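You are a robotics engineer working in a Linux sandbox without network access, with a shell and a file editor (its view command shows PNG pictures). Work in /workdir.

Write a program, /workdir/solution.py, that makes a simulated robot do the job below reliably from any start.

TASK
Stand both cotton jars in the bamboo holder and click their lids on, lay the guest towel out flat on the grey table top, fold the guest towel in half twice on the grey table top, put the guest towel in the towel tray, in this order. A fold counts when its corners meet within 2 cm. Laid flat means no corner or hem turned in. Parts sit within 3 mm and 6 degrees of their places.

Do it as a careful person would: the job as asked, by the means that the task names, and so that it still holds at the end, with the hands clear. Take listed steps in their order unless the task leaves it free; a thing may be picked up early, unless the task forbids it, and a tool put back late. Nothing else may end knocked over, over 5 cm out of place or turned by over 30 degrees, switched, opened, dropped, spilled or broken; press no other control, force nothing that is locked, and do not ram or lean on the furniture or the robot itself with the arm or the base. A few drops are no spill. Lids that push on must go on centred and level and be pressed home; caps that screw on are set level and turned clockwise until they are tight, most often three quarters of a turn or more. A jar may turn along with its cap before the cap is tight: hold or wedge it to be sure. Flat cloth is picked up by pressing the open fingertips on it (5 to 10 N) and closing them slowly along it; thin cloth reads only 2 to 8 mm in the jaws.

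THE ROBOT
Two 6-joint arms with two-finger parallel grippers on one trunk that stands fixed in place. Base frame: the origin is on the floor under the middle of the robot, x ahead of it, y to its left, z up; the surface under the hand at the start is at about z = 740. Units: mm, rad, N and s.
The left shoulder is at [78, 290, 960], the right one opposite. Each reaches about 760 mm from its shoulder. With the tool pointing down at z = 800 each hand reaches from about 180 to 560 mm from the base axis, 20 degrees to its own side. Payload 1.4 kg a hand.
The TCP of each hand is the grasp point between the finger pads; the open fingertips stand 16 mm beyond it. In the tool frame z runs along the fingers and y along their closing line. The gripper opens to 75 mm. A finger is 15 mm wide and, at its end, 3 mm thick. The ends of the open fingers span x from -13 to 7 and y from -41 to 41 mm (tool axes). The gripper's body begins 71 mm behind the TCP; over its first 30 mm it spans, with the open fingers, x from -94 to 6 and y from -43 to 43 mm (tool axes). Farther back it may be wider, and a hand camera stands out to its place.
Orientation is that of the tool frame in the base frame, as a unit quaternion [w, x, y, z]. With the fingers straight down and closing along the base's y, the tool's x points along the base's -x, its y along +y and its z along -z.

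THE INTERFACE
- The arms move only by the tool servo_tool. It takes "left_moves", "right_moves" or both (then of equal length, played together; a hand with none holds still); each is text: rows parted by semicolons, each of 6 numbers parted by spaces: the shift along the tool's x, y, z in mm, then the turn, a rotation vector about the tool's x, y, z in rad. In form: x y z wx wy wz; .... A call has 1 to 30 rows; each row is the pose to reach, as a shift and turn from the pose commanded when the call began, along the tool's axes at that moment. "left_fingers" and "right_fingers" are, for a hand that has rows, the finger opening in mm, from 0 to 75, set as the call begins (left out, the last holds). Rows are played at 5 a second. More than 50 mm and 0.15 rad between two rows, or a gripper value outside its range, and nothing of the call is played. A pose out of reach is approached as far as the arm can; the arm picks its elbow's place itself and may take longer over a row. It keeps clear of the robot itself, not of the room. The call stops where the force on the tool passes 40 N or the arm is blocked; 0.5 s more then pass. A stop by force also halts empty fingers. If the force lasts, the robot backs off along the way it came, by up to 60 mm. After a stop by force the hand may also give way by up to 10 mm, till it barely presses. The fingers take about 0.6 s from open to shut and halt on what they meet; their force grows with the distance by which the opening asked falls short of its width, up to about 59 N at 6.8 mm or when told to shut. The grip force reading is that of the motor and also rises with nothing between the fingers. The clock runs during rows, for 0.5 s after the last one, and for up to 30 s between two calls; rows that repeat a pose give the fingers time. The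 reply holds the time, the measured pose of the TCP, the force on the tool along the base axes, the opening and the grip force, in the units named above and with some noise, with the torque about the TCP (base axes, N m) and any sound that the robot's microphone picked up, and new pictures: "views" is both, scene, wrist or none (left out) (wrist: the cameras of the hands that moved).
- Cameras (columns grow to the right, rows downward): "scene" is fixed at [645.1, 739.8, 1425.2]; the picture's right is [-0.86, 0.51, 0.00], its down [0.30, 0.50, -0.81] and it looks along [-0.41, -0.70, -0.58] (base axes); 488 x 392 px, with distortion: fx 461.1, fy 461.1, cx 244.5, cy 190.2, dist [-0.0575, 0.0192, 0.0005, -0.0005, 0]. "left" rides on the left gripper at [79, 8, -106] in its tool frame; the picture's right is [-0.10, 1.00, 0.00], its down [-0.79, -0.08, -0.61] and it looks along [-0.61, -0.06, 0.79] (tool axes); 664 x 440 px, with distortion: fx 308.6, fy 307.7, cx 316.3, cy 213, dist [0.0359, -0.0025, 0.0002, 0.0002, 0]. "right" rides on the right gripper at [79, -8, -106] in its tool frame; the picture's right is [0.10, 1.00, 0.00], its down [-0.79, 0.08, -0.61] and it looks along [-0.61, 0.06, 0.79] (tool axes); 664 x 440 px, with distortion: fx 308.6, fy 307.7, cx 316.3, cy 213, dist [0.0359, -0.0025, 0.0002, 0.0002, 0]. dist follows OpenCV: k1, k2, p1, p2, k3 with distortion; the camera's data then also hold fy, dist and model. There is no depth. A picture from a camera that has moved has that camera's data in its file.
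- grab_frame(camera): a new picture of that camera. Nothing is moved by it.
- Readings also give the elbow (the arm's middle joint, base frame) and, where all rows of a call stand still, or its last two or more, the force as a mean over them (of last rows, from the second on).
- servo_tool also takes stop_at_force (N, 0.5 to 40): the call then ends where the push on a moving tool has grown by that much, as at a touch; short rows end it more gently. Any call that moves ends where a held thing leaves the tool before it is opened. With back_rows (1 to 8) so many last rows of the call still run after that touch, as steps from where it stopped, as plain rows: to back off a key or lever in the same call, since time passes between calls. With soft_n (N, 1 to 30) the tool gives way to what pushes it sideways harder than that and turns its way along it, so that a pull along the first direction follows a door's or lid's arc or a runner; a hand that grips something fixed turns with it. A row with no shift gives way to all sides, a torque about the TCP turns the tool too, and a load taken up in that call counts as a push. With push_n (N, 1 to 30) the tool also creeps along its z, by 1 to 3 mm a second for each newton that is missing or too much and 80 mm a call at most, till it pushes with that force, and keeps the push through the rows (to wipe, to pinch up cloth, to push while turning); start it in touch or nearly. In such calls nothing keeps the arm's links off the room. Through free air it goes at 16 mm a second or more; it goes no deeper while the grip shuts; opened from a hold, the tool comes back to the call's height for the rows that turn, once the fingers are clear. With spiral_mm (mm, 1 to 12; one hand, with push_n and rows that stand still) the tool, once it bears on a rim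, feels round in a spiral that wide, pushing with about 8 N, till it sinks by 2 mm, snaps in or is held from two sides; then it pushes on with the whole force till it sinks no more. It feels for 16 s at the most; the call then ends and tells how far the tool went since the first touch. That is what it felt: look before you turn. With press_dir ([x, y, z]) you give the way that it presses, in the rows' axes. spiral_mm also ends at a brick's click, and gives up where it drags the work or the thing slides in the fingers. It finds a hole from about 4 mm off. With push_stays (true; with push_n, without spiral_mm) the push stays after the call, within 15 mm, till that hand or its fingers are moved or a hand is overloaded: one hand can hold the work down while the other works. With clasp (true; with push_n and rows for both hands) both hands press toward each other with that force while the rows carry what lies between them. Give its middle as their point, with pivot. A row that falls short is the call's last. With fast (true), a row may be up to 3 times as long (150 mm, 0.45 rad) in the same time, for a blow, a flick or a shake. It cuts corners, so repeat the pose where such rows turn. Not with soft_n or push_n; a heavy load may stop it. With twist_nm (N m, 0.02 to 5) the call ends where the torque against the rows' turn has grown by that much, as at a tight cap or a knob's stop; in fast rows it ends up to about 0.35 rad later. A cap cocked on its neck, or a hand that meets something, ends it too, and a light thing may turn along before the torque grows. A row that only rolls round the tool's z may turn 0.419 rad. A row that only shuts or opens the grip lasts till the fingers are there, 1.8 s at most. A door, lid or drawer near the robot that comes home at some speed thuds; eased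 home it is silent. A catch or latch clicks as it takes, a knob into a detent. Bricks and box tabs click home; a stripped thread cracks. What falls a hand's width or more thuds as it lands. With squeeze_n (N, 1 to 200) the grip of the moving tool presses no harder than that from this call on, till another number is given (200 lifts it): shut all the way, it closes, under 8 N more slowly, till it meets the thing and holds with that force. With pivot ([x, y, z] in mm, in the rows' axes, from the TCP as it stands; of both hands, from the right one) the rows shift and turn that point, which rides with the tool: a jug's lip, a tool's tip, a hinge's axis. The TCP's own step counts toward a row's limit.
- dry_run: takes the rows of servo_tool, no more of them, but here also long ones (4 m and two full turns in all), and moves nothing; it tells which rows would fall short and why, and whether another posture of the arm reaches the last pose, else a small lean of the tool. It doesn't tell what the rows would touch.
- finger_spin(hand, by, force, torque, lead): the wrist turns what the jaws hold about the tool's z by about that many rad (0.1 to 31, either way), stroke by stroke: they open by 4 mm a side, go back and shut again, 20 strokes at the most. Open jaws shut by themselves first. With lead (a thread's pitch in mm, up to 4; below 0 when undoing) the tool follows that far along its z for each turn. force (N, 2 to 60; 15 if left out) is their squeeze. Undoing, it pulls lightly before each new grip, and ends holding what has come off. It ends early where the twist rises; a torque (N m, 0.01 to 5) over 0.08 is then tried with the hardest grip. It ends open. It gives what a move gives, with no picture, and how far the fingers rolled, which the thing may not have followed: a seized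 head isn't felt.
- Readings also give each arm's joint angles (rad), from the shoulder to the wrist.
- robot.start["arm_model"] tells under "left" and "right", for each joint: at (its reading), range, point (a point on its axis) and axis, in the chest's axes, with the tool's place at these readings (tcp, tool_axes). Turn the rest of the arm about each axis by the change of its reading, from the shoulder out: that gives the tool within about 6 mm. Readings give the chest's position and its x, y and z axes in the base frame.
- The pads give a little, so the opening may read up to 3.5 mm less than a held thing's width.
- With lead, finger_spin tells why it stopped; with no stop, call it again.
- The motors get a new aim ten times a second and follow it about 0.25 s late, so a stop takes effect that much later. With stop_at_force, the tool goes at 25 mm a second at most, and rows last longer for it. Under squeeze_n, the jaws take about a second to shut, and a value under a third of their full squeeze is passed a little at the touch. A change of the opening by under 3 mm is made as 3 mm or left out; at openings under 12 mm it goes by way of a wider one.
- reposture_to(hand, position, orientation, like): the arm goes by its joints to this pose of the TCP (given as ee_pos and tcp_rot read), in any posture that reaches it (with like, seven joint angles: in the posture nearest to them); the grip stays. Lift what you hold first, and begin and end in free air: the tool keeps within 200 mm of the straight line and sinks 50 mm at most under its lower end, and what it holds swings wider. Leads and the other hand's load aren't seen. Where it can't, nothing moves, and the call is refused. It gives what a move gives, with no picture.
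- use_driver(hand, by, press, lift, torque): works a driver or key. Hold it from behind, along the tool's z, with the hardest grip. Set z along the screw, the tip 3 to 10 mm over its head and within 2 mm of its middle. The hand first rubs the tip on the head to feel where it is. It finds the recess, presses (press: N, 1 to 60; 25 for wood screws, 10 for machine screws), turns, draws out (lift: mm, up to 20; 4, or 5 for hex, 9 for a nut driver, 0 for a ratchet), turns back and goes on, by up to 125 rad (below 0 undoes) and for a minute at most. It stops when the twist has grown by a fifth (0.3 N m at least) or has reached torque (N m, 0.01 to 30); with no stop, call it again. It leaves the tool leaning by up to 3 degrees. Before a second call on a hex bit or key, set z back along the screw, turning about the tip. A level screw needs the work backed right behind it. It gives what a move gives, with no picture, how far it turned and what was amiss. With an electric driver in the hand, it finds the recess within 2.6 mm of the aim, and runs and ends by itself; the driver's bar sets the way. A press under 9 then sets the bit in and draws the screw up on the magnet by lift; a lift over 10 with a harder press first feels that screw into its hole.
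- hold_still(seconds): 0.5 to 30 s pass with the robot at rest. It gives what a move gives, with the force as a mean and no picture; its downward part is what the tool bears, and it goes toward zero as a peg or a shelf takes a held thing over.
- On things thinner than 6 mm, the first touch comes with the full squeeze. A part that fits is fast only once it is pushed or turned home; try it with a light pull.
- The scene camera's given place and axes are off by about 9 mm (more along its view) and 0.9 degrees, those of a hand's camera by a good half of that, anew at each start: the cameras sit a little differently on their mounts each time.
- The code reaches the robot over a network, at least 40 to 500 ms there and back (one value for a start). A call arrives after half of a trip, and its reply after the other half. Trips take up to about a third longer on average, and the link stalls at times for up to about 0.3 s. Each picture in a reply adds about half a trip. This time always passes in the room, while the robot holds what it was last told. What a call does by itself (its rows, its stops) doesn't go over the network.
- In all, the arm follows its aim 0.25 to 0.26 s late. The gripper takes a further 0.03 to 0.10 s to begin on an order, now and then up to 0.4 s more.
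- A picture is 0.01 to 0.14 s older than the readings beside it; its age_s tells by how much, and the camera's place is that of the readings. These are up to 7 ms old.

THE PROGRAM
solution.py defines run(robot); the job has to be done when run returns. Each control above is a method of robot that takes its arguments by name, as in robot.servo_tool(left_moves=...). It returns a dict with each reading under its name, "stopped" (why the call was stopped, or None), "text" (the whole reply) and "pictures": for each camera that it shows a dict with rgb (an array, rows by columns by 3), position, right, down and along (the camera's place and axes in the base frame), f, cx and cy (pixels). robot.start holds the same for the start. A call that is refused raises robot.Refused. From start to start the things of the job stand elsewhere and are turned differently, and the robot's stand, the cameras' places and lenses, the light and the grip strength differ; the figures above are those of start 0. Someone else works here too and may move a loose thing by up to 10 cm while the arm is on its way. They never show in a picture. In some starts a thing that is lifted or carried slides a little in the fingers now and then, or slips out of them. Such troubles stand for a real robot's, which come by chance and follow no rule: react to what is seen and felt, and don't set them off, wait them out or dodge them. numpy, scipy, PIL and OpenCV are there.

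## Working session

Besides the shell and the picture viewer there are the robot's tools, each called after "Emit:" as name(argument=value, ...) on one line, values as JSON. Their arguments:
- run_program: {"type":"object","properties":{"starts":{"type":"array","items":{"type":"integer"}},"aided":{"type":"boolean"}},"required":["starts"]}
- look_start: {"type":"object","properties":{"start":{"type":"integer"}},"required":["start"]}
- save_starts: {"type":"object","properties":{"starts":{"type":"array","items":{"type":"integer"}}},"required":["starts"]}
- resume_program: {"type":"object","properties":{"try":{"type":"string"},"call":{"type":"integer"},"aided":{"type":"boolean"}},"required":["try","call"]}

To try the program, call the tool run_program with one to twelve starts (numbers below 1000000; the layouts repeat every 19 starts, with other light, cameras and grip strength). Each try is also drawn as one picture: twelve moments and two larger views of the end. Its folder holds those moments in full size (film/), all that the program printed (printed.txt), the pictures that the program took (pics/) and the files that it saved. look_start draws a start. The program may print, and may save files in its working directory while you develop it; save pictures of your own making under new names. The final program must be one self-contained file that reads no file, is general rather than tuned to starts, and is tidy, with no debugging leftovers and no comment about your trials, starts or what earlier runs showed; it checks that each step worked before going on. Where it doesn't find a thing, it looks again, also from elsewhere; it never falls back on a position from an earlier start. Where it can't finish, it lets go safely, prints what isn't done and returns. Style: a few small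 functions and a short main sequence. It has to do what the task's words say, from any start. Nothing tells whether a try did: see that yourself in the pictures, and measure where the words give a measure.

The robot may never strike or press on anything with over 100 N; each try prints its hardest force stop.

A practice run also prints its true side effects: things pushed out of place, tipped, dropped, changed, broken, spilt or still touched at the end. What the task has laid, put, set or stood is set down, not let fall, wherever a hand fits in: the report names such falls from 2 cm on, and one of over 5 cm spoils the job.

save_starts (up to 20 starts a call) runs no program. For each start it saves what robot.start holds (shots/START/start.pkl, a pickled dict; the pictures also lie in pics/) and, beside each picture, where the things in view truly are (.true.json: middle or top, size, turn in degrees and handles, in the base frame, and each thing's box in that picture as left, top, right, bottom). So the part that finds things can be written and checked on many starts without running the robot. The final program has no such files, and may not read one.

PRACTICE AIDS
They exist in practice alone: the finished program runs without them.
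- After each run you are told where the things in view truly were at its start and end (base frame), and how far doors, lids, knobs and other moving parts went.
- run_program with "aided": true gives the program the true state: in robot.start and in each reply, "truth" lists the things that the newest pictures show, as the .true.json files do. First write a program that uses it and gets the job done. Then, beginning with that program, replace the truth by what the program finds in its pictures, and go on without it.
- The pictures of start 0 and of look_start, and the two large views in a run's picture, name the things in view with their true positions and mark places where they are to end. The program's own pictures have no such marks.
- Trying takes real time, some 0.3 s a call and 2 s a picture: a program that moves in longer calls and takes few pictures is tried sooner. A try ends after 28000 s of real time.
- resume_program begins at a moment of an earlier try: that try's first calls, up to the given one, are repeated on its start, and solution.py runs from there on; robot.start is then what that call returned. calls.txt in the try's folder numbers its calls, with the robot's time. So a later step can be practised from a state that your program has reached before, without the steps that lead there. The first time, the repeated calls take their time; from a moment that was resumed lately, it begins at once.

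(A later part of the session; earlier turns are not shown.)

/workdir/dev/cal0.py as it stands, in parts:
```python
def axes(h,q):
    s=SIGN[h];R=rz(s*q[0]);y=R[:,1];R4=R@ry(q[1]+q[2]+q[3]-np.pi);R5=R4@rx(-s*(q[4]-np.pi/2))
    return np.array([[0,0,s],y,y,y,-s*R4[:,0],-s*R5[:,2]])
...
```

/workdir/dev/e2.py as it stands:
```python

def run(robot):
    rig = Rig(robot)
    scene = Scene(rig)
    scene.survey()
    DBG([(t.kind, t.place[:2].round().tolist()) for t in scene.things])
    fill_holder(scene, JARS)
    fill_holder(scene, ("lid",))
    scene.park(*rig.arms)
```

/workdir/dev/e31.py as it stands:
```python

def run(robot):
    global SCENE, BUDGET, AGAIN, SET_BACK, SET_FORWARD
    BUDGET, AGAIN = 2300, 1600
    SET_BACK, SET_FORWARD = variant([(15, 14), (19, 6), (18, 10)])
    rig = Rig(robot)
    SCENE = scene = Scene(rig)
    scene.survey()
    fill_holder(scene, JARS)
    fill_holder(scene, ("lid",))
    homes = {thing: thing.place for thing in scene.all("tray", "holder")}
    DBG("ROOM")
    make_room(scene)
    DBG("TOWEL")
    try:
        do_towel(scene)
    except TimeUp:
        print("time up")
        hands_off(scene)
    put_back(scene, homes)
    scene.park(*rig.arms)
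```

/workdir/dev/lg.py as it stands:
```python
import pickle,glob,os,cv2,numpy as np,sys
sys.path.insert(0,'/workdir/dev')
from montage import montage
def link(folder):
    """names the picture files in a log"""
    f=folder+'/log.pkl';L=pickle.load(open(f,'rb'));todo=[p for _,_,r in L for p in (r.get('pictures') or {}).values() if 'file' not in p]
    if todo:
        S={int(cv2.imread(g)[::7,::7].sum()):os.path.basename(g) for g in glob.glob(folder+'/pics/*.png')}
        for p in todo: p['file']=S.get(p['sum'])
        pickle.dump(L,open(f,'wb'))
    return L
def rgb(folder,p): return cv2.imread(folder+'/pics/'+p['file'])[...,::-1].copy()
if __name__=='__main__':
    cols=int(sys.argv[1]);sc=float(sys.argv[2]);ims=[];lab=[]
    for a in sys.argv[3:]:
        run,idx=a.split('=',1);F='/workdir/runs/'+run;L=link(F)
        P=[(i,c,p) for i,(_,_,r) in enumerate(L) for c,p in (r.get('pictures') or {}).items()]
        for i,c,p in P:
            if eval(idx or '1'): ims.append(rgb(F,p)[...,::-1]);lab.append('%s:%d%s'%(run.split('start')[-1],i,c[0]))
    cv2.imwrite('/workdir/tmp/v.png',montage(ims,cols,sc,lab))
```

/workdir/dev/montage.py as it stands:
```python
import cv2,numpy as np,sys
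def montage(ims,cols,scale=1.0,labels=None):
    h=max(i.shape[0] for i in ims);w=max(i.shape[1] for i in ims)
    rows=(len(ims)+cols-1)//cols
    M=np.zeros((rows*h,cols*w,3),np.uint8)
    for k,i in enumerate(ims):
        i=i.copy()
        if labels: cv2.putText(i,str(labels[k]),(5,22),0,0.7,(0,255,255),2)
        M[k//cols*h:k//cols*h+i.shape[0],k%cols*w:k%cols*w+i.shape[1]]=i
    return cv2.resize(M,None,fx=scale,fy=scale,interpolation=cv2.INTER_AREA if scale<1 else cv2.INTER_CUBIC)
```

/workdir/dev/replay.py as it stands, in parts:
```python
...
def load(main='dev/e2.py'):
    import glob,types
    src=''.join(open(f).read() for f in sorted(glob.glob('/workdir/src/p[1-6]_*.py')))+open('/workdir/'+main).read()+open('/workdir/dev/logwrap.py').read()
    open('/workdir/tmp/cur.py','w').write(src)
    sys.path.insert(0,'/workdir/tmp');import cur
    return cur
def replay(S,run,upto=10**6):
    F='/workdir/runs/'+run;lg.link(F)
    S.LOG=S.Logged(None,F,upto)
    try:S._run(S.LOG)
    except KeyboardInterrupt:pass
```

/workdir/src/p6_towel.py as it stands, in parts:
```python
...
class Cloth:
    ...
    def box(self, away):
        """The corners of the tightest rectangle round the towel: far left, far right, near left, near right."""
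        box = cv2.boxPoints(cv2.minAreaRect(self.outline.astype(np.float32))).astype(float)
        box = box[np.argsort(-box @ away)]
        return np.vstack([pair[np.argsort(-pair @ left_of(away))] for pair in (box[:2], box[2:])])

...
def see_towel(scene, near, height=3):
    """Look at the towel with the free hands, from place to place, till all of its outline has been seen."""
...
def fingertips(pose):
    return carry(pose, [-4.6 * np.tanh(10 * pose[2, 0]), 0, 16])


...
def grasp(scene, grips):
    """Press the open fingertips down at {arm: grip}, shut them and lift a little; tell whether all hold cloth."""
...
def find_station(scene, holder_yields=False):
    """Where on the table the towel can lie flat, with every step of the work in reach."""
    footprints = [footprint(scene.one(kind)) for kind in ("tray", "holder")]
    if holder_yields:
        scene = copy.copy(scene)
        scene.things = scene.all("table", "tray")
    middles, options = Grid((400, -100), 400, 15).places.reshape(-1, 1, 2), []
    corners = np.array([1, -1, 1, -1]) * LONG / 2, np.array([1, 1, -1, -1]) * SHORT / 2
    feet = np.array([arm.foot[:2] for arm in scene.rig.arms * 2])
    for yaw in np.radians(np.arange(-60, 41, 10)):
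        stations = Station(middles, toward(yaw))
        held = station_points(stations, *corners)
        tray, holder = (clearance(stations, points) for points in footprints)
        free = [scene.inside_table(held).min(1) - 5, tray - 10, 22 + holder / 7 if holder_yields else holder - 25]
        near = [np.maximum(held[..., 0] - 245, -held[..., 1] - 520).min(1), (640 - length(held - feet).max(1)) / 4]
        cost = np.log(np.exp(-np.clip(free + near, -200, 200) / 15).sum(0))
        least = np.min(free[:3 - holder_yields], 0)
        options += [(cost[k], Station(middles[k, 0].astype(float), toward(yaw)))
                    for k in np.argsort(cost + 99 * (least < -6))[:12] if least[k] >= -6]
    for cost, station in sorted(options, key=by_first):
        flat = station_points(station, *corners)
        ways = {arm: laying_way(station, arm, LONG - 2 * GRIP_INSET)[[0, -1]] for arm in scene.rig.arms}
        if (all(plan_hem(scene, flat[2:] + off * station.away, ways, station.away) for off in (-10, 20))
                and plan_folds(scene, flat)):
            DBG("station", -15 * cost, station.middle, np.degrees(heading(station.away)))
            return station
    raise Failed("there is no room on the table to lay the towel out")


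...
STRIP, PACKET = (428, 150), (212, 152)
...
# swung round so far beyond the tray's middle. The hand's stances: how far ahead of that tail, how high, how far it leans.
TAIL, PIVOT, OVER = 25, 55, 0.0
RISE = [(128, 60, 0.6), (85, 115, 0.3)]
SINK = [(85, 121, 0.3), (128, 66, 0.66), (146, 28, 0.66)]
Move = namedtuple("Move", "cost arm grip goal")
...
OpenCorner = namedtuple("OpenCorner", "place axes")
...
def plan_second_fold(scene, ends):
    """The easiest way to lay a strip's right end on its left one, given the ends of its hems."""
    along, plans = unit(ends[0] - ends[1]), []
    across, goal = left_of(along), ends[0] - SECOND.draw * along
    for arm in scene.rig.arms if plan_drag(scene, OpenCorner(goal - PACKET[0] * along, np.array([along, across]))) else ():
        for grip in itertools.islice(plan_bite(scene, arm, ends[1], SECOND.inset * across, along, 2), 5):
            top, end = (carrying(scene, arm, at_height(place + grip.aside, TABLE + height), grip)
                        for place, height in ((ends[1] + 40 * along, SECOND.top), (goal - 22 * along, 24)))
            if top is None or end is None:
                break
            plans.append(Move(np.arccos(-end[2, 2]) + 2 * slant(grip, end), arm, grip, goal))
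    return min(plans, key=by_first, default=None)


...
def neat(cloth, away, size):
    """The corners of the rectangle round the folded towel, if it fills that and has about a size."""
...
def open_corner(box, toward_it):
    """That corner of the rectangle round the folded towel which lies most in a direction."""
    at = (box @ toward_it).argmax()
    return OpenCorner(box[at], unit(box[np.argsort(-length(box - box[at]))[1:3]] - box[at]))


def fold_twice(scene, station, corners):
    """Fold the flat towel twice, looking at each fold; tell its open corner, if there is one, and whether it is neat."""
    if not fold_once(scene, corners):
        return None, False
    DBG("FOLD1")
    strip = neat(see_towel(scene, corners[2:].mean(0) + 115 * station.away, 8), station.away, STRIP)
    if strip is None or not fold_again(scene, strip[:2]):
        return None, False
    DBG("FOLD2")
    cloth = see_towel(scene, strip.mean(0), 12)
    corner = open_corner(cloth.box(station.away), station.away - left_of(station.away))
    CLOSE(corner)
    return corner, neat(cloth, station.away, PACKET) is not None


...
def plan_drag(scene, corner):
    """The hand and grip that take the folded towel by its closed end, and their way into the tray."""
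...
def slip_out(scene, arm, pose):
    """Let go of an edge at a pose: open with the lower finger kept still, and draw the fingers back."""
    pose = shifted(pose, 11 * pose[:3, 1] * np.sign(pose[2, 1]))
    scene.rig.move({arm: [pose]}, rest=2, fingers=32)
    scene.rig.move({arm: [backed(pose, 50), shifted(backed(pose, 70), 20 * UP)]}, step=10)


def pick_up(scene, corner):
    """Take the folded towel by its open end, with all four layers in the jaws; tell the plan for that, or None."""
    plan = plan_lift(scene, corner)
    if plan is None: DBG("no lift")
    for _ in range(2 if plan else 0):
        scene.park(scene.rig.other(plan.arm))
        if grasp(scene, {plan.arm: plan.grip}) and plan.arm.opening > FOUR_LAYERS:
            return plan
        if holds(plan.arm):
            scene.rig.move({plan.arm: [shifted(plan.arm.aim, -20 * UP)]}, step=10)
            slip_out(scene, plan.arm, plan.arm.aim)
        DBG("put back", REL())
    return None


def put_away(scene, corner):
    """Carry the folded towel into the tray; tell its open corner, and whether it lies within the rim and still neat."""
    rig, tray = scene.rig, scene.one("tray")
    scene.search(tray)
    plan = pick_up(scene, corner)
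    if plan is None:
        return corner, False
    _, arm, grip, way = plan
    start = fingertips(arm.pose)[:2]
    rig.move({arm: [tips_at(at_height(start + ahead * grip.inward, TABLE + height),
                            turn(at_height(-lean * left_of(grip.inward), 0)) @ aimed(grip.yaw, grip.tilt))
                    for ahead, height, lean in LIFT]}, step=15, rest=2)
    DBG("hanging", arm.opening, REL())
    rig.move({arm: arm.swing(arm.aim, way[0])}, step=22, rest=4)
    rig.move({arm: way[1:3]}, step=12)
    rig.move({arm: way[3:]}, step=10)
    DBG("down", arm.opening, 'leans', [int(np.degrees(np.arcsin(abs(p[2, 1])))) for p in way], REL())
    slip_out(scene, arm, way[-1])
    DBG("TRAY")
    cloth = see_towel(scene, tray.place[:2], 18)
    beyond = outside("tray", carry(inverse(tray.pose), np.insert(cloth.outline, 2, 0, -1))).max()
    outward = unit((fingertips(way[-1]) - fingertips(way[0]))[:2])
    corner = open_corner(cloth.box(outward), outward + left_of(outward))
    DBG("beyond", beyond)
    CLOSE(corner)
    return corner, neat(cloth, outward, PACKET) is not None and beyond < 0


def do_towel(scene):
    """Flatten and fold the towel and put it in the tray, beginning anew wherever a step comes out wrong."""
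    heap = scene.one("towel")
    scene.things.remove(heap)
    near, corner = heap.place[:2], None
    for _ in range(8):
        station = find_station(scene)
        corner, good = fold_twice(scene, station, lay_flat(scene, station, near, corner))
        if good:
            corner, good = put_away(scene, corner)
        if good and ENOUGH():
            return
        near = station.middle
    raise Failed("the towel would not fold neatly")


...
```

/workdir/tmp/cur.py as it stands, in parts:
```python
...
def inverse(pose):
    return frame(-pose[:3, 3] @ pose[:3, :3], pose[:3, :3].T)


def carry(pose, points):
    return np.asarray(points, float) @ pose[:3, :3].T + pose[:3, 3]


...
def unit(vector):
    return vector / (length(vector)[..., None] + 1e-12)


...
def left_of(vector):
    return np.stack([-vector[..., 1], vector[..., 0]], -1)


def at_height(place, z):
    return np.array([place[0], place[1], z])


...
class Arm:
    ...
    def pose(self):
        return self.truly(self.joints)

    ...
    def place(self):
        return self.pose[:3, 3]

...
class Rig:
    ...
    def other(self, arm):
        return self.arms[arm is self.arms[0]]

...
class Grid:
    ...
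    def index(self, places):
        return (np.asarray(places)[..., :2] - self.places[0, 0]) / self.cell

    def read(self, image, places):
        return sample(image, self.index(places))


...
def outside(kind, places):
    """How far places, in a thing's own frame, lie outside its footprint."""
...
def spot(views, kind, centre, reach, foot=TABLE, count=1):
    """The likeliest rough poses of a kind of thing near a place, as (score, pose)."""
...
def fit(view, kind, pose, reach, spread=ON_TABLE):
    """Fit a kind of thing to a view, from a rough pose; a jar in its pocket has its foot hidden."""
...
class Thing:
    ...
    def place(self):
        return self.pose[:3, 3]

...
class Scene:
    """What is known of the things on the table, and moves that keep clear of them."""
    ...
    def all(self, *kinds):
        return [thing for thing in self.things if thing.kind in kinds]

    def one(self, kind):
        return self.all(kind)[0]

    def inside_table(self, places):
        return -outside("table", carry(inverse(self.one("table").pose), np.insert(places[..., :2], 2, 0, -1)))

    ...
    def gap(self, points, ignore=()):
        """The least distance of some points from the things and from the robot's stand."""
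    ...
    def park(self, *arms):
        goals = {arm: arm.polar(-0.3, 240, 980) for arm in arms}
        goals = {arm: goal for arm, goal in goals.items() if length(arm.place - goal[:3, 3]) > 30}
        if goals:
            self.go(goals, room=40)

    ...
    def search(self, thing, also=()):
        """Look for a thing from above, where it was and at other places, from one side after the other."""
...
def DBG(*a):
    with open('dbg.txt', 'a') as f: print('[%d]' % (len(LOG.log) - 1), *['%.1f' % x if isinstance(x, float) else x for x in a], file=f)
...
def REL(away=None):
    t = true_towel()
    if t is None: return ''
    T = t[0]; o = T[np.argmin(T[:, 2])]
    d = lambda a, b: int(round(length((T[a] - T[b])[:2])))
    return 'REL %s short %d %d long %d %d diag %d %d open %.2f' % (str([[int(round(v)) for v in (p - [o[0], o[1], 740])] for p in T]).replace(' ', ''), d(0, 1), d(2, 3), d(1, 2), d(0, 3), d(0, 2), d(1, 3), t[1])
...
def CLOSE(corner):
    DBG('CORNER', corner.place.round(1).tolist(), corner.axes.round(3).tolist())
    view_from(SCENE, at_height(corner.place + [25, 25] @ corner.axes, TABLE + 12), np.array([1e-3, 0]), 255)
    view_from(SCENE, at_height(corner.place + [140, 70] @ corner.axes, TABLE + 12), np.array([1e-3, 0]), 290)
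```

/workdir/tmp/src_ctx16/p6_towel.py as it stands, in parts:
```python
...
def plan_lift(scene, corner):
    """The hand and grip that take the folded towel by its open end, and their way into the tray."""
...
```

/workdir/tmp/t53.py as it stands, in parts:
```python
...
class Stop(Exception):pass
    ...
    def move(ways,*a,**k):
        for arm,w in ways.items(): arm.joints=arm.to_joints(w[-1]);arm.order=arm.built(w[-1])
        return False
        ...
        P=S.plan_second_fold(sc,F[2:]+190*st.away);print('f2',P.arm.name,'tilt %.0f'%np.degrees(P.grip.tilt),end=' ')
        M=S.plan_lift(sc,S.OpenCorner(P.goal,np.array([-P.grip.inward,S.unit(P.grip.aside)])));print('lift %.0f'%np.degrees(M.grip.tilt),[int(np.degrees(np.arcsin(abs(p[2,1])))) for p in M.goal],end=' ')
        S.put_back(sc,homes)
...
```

View /workdir/tmp/v.png

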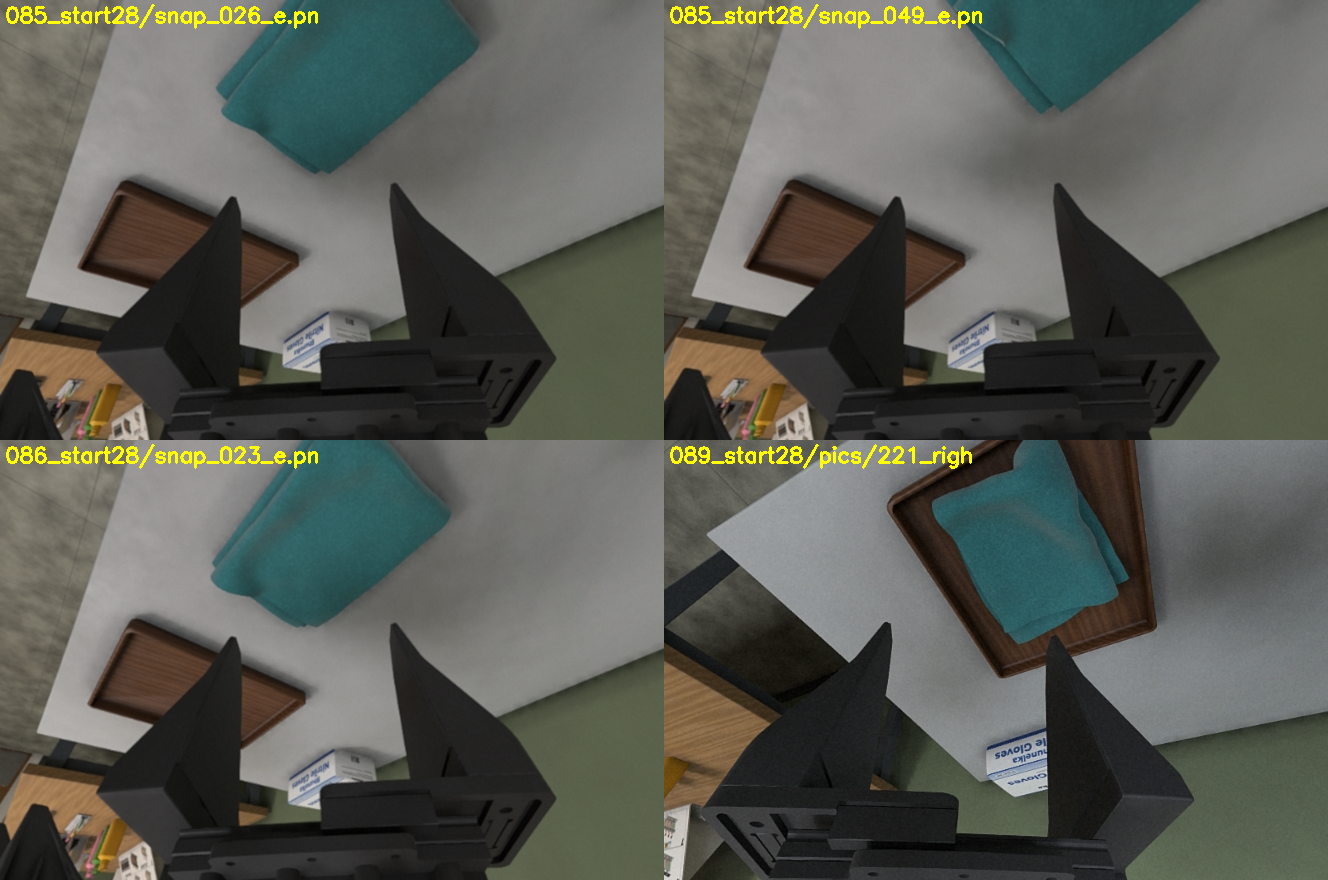

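```bash
cd /workdir; python3 - <<'E'
s=open('src/p6_towel.py').read()
def rep(a,b):
    global s
    assert s.count(a)==1,(a,s.count(a)); s=s.replace(a,b)
rep("tray - 10, 22 + holder / 7","tray - 42, 22 + holder / 7")
rep("""TAIL, PIVOT, OVER = 25, 55, 0.0
RISE = [(128, 60, 0.6), (85, 115, 0.3)]
SINK = [(85, 121, 0.3), (128, 66, 0.66), (146, 28, 0.66)]""","""TAIL, PIVOT, OVER = 25, 60, 0.15
RISE = [(128, 60, 0.66), (90, 112, 0.5)]
SINK = [(90, 118, 0.5), (112, 66, 0.66), (122, 28, 0.66)]""")
a=s.index("def pick_up"); b=s.index("def do_towel")
s=s[:a]+'''def put_away(scene, corner):
    """Draw the folded towel into the tray; tell its open corner, and whether it lies within the rim and still neat."""
    rig, tray = scene.rig, scene.one("tray")
    scene.search(tray)
    plan = plan_drag(scene, closed_end(corner))
    if plan is None:
        DBG("no drag")
        return corner, False
    _, arm, grip, way = plan
    scene.park(rig.other(arm))
    if not (grasp(scene, {arm: grip}) or grasp(scene, {arm: grip})):
        return corner, False
    DBG('leans', [int(np.degrees(np.arcsin(p[2, 1]))) for p in way], REL())
    rig.move({arm: way[:-3]}, step=12)
    DBG("swung", arm.opening, REL())
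    rig.move({arm: way[-3:]}, step=10)
    DBG("down", arm.opening, REL())
    slip_out(scene, arm, way[-1])
    DBG("TRAY")
    cloth = see_towel(scene, tray.place[:2], 18)
    beyond = outside("tray", carry(inverse(tray.pose), np.insert(cloth.outline, 2, 0, -1))).max()
    outward = unit(tray.place - fingertips(way[-1]))[:2]
    corner = open_corner(cloth.box(outward), outward - left_of(outward))
    DBG("beyond", beyond, "middle", carry(inverse(tray.pose), at_height(cloth.box(outward).mean(0), 0))[:2], "turn", np.degrees(np.arcsin(corner.axes[0] @ tray.pose[:2, 0])))
    CLOSE(corner)
    return corner, neat(cloth, outward, PACKET) is not None and beyond < 0


def closed_end(corner):
    along, across = corner.axes
    return OpenCorner(corner.place + PACKET[0] * along, np.array([-along, across]))


'''+s[b:]
rep("open_corner(cloth.box(station.away), station.away - left_of(station.away))","open_corner(cloth.box(station.away), station.away + left_of(station.away))")
rep("plan_drag(scene, OpenCorner(goal - PACKET[0] * along, np.array([along, across])))","plan_drag(scene, closed_end(OpenCorner(goal, np.array([-along, across]))))")
open('src/p6_towel.py','w').write(s)
t=open('tmp/t53.py').read()
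t=t.replace("M=S.plan_lift(sc,S.OpenCorner(P.goal,np.array([-P.grip.inward,S.unit(P.grip.aside)])));print('lift","M=S.plan_drag(sc,S.closed_end(S.OpenCorner(P.goal,np.array([-P.grip.inward,S.unit(P.grip.aside)]))));print('lift")
t=t.replace("[int(np.degrees(np.arcsin(abs(p[2,1])))) for p in M.goal]","[int(np.degrees(np.arcsin(p[2,1]))) for p in M.goal]")
open('tmp/t53.py','w').write(t)
E
timeout 550 python3 tmp/t53.py 2>&1 | cut -c1-330
```

```text
0 station 7.078314052127401 [430. -55.] 0.0 slide holder [16.5 93.6  0. ] left 10.0 station 13.438130324316521 [430. -70.] 0.0 f2 right tilt 0 lift 0 [37, 28, 28, 28, 19, -5, 0, 28, 28, 28, 28, 28, 37, 37] slide holder [-16.4 -93.6  -0. ] left 10.0 1.3s
1 slide tray [-16.5 -93.6   0. ] right 0.0 station 1.5648673135323625 [ 460. -235.] 10.0 slide holder [72.8 61.1  0. ] right 45.0 station 4.027904464299427 [ 445. -250.] 10.0 f2 right tilt 0 lift 0 [37, 28, 28, 28, 28, 0, 9, 19, 28, 28, 28, 28, 37, 37] slide holder [-72.7 -61.    0. ] right 45.0 slide tray [16.5 93.5  0. ] right
2 station 7.588393438990501 [430. -55.] 0.0 slide holder [47.5 82.3  0. ] left 0.0 station 12.803805043341638 [430. -70.] 0.0 f2 right tilt 0 lift 0 [37, 28, 28, 28, 19, -5, 0, 28, 28, 28, 28, 28, 37, 37] slide holder [-47.4 -82.3   0. ] left 0.0 1.2s
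3 slide tray [-16.5 -93.6   0. ] right 0.0 station -5.489737377541816 [ 445. -250.] 10.0 slide holder [185.   0.   0.] right 38.0 station 2.7958247636879627 [ 445. -250.] 10.0 f2 right tilt 0 lift 0 [37, 28, 28, 28, 28, 0, 9, 19, 28, 28, 28, 28, 37, 37] slide holder [-184.9    0.     0. ] right 38.0 slide tray [16.5 93.5  0. ] r
4 station 12.034674494957374 [ 430. -100.] 0.0 station 14.327607692401106 [ 430. -130.] 0.0 f2 right tilt 0 lift 0 [37, 28, 28, 28, 9, -17, -5, -1, 28, 28, 28, 28, 37, 37] 1.2s
5 station 7.252117259294315 [430.  80.] 0.0 slide holder [47.5 82.3  0. ] left 29.999999999999996 station 10.681216586215543 [430.  65.] 0.0 f2 right tilt 12 lift 0 [37, 28, 28, 28, 28, 28, 28, 28, 28, 28, 28, 28, 25, 25] slide holder [-47.4 -82.3   0. ] left 29.999999999999996 1.6s
6 station 9.772302117433865 [430. 140.] 0.0 station 11.87655154963281 [430. 125.] 0.0 f2 left tilt 24 lift 0 [37, 40, 40, 28, 28, 28, 28, 28, 28, 28, 28, 28, 25, 12] 1.6s
7 station 8.529507364762814 [430. -55.] 0.0 slide holder [95.  0.  0.] left 38.0 station 14.470535860366708 [415.   5.] 0.0 f2 right tilt 0 lift 0 [37, 28, 28, 28, 28, -5, 0, 28, 28, 28, 28, 28, 37, 37] slide holder [-94.9  -0.    0. ] left 38.0 1.9s
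8 slide tray [ -24.3 -137.9    0. ] right 0.0 station -1.2834880488548799 [ 460. -235.] 10.0 slide holder [185.   0.   0.] right 50.0 station 4.044170263173212 [ 445. -250.] 10.0 f2 right tilt 0 lift 0 [37, 28, 28, 28, 28, 0, 0, 19, 28, 28, 28, 28, 37, 37] slide holder [-184.9    0.     0. ] right 50.0 slide tray [ 24.3 137.8   
9 station 11.40148275981278 [445. -10.] 0.0 slide holder [17.5 30.3  0. ] left 10.0 station 12.849927720974543 [445. -25.] 0.0 f2 right tilt 0 lift 0 [37, 28, 28, 28, 9, -10, 7, 28, 28, 28, 28, 28, 37, 37] 1.2s
10 station 8.360683956698617 [430.  35.] 0.0 slide holder [40.  69.3  0. ] left 0.0 station 11.877190540267144 [445.  20.] 0.0 f2 right tilt 0 lift 0 [37, 28, 28, 28, 28, 28, 28, 28, 28, 28, 28, 28, 37, 25] slide holder [-39.9 -69.3   0. ] left 10.0 1.1s
11 station 10.941023356246218 [430.  35.] 0.0 slide holder [ 6.1 34.5  0. ] left 20.0 station 11.685463921427047 [445.  20.] 0.0 f2 right tilt 0 lift 0 [37, 28, 28, 28, 28, 9, 28, 28, 28, 28, 28, 28, 37, 37] 1.2s
12 station 8.260512286122866 [430.  80.] 0.0 slide holder [ 8.7 49.2  0. ] left 0.0 station 9.532006256564266 [430.  65.] 0.0 f2 right tilt 12 lift 0 [37, 28, 32, 28, 28, 19, 28, 28, 28, 28, 28, 28, 37, 37] slide holder [ -8.6 -49.2  -0. ] left 0.0 1.2s
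13 station 10.209030989017998 [430. -55.] 0.0 slide holder [ 8.7 49.2  0. ] left 10.0 station 13.49955531938309 [430. -70.] 0.0 f2 right tilt 0 lift 0 [37, 28, 28, 28, 19, -5, 0, 28, 28, 28, 28, 28, 37, 37] slide holder [ -8.6 -49.3   0. ] left 10.0 1.2s
14 station 13.522433881246506 [430. -40.] 0.0 station 14.549855972900781 [430. -70.] 0.0 f2 right tilt 0 lift 0 [37, 28, 28, 28, 19, -5, 0, 28, 28, 28, 28, 28, 37, 37] 1.2s
15 station 11.538983272787165 [445.   5.] 0.0 slide holder [50.  0.  0.] left 50.0 station 16.068399387616445 [430.   5.] 0.0 f2 right tilt 0 lift 0 [37, 28, 28, 28, 9, -22, -14, 27, 28, 28, 28, 28, 37, 37] slide holder [-49.9  -0.    0. ] left 50.0 2.3s
16 station 8.403355718626498 [430.   5.] 0.0 slide holder [80.  0.  0.] left 45.0 station 13.015829153004162 [430.   5.] 0.0 f2 right tilt 0 lift 0 [37, 28, 28, 28, 0, -41, -30, 4, 39, 40, 28, 34, 37, 37] slide holder [-79.9  -0.    0. ] left 45.0 2.7s
17 station 17.4531942620882 [430.  50.] 0.0 station 20.154743723539898 [430.  50.] 0.0 f2 right tilt 12 lift 0 [37, 28, 28, 28, 28, 9, 28, 28, 28, 28, 28, 28, 37, 37] 1.2s
18 station 10.716395217733332 [430. 140.] 0.0 station 13.570464779179808 [430. 140.] 0.0 f2 left tilt 18 lift 0 [43, 40, 40, 28, 28, 28, 28, 28, 28, 28, 28, 28, 25, 12] 1.5s
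```

```bash
cd /workdir; cat tmp/t61.py; cat dev/replay.py; cat runs/083_start65/err.txt | tail -5; ls runs/083_start65/pics | wc -l; sed -n 296,302p src/p3_vision.py; sed -n 1,66p src/p4_scene.py
```

```text
import sys,os;sys.path.insert(0,'/workdir/dev')
import replay,time
os.chdir('/workdir/tmp')
S=replay.load('dev/e31.py');S.variant=lambda t:t[0]
S.DBG=lambda*a:print(len(S.LOG.log)-1,*a)
t=time.time()
replay.replay(S,'074_start43',40);print(time.time()-t)
"""Offline replay of a logged run with the present source; hooks by monkeypatching."""
import sys,os;sys.path.insert(0,'/workdir/dev');sys.path.insert(0,'/workdir')
import lg
def load(main='dev/e2.py'):
    import glob,types
    src=''.join(open(f).read() for f in sorted(glob.glob('/workdir/src/p[1-6]_*.py')))+open('/workdir/'+main).read()+open('/workdir/dev/logwrap.py').read()
    open('/workdir/tmp/cur.py','w').write(src)
    sys.path.insert(0,'/workdir/tmp');import cur
    return cur
def replay(S,run,upto=10**6):
    F='/workdir/runs/'+run;lg.link(F)
    S.LOG=S.Logged(None,F,upto)
    try:S._run(S.LOG)
    except KeyboardInterrupt:pass
    scene.survey()
    ~~~~~~~~~~~~^^
  File "solution.py", line 898, in survey
    raise Failed("found no " + " and no ".join(self.missing()))
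<run_path>.Failed: found no tray
42
    where = view.pixels(points[::3] + shifts[:, None])
    outward = -3 * left_of(unit(view.pixels(points + 0.01 * directions) - view.pixels(points)))[::3]
    contrast = sample(view.layers["dark"], where - outward) - sample(view.layers["dark"], where + outward)
    first = frame(shifts[np.minimum(contrast, 0.4).mean(1).argmax()])
    found = fit_outlines(view, first, lambda _: [(points, directions, "dark", 0)], 6, np.r_[[4.0] * 3, [0.006] * 3])
    if found:
        arm.mount = built @ inverse(found.seen)


# ---------------------------------------------------------------- the things on the table

class Thing:
    """A thing of some kind; its pose has the origin in the middle of its foot. Its seat is its pocket's number."""

    def __init__(self, kind, pose, seat=None):
        self.kind, self.pose, self.seat = kind, pose, seat

    @property
    def place(self):
        return self.pose[:3, 3]

    @property
    def body(self):
        return carry(self.pose, drum(JAR_RADIUS + 2, (0, KINDS[self.kind].height)))


Sighting = namedtuple("Sighting", "arm joints thing fit")
SIGHTING_NOISE = np.array([0.4, 0.4, 0.4, 0.0015, 0.0015, 0.0015])


def adjust(arms, sightings, rounds=8):
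    """Fit the arms' errors and the things' places to all sightings; tell each sighting's misfit."""
    things = list(dict.fromkeys(s.thing for s in sightings))
    postures = {id(s.joints): (s.arm, s.joints, s.arm.load(s.joints)) for s in sightings}
    whiten = np.array([np.linalg.inv(np.linalg.cholesky(np.eye(6) + s.fit.gain * SIGHTING_NOISE**2 @ s.fit.gain.T))
                       for s in sightings])
    count = len(USUAL_ERRORS)
    scale = np.r_[ERROR_SPREAD, 100, 100, 1]
    columns = np.array([np.r_[count * arms.index(s.arm) + np.arange(count),
                              2 * count + 3 * things.index(s.thing) + np.arange(3)] for s in sightings])

    def slide(step):
        return nudge([step[0], step[1], 0, 0, 0, step[2]])

    def misfits(change):
        cameras = {key: inverse(arm.truly(joints, arm.errors + change[:count], load) @ arm.mount)
                   for key, (arm, joints, load) in postures.items()}
        moved = slide(change[count:])
        twists = [twist_of(inverse(s.fit.seen) @ cameras[id(s.joints)] @ s.thing.pose @ moved) for s in sightings]
        raw = [s.fit.gain @ twist - s.fit.offset for s, twist in zip(sightings, twists)]
        return np.einsum("nij,nj->ni", whiten, raw)

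    for _ in range(rounds):
        misfit = misfits(0 * scale)
        slopes = np.stack([(misfits(1e-4 * change) - misfit) / 1e-4 for change in np.diag(scale)], -1)
        weight = 1 / np.hypot(1, length(misfit) / max(4, 2 * np.median(length(misfit))))
        design = np.zeros((len(sightings), 6, 2 * count + 3 * len(things)))
        np.put_along_axis(design, columns[:, None].repeat(6, 1), slopes * weight[:, None, None], 2)
        design = design.reshape(-1, design.shape[2])
        drift = np.r_[np.ravel([(arm.errors - USUAL_ERRORS) / ERROR_SPREAD for arm in arms]), [0] * 3 * len(things)]
        step = -np.linalg.solve(design.T @ design + np.eye(len(drift)),
                                design.T @ (misfit * weight[:, None]).ravel() + drift)
        for arm, change in zip(arms, step[:2 * count].reshape(2, -1)):
            arm.errors = arm.errors + change * ERROR_SPREAD
        for thing, change in zip(things, step[2 * count:].reshape(-1, 3)):
            thing.pose = thing.pose @ slide(change * scale[count:] * [1, 1, len(KINDS[thing.kind].size) - 1])
    return length(misfits(0 * scale))


def convincing(found, shown=0.6, matched=0.6):
    return found is not None and found.shown >= shown and found.matched >= matched
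```

```bash
cd /workdir; python3 - <<'E'
import sys,glob,cv2;sys.path.insert(0,'dev')
from montage import montage
F=sorted(glob.glob('runs/083_start65/pics/*right.png'))
cv2.imwrite('tmp/v.png',montage([cv2.imread(f) for f in F[1:21]],5,0.45,[f[-13:-4] for f in F[1:21]]))
E
```

```text
(no output)
```

View /workdir/tmp/v.png

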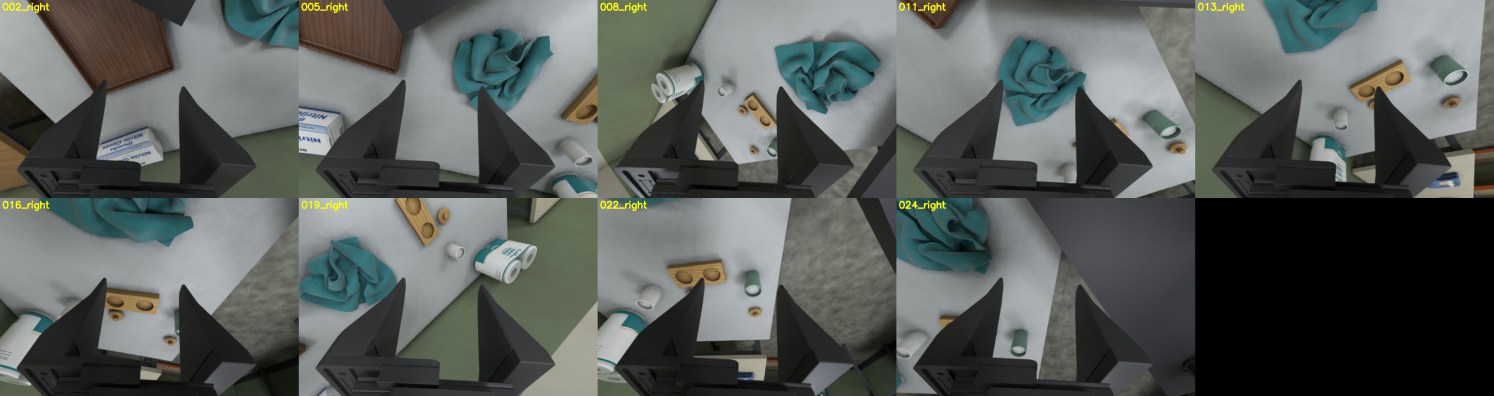

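```bash
cd /workdir; cat > tmp/t63.py <<'E'
import sys,os;sys.path.insert(0,'/workdir/dev')
import replay,time,numpy as np
os.chdir('/workdir/tmp')
S=replay.load('dev/e31.py');S.variant=lambda t:t[0];S.DBG=lambda*a:None
D=S.Scene.discover
def disc(self,views,kind):
    if kind=='tray':
        for score,pose in S.spot(views,kind,(350,0),720,count=2):
            print(len(views),'%.2f'%score,pose[:2,3],'inside',self.inside_table(pose[:3,3]),'gap',self.gap(pose[:3,3][None],self.all('towel')),[(round(f.shown,2),round(f.matched,2)) for f in (S.fit(v,kind,pose,6,S.ROUGHLY) for v in views) if f])
    D(self,views,kind)
S.Scene.discover=disc
L=S.Scene.least_seen
S.Scene.least_seen=lambda s,v:(print('least',L(s,v)),L(s,v))[1]
try: replay.replay(S,'083_start65',40)
except S.Failed as e: print(e)
E
python3 tmp/t63.py | cut -c1-200
```

```text
18 0.58 [  40. -520.] inside 213.3001345963931 gap 83.0 []
18 0.21 [-120.  350.] inside -519.2215869171393 gap 55.0 []
18 0.60 [  40. -520.] inside 210.44841434445567 gap 83.0 [(np.float64(0.53), np.float64(0.32))]
18 0.20 [-120.  360.] inside -526.0495821638132 gap 55.0 []
18 0.58 [  40. -520.] inside 213.3001345963931 gap 83.0 []
18 0.21 [-120.  350.] inside -519.2215869171393 gap 55.0 []
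18 0.60 [  40. -520.] inside 210.44841434445567 gap 83.0 [(np.float64(0.53), np.float64(0.32))]
18 0.20 [-120.  360.] inside -526.0495821638132 gap 55.0 []
least [  50. -360.  770.]
18 0.60 [  40. -520.] inside 210.19654662958197 gap 83.0 [(np.float64(0.53), np.float64(0.32))]
18 0.21 [-130.  360.] inside -532.9096177090983 gap 62.0 []
least [  50. -360.  770.]
18 0.60 [  40. -520.] inside 210.12795640317455 gap 83.0 [(np.float64(0.53), np.float64(0.32))]
18 0.21 [-130.  360.] inside -532.5616016153585 gap 62.0 []
least [  50. -360.  770.]
18 0.59 [  40. -520.] inside 209.62690027963623 gap 83.0 [(np.float64(0.53), np.float64(0.33))]
18 0.21 [-130.  360.] inside -533.1873055382091 gap 62.0 []
least [  50. -360.  770.]
18 0.59 [  40. -520.] inside 210.09746942933322 gap 83.0 [(np.float64(0.53), np.float64(0.32))]
18 0.21 [-130.  360.] inside -532.9253918172774 gap 62.0 []
least [  50. -360.  770.]
18 0.60 [  40. -520.] inside 210.18681336987527 gap 83.0 [(np.float64(0.53), np.float64(0.33))]
18 0.21 [-130.  360.] inside -532.2638533490792 gap 62.0 []
least [  50. -360.  770.]
18 0.59 [  40. -520.] inside 209.78909165771688 gap 83.0 [(np.float64(0.53), np.float64(0.32)), (np.float64(0.34), np.float64(0.54))]
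18 0.21 [-130.  360.] inside -532.9889142521605 gap 62.0 []
found no tray
```

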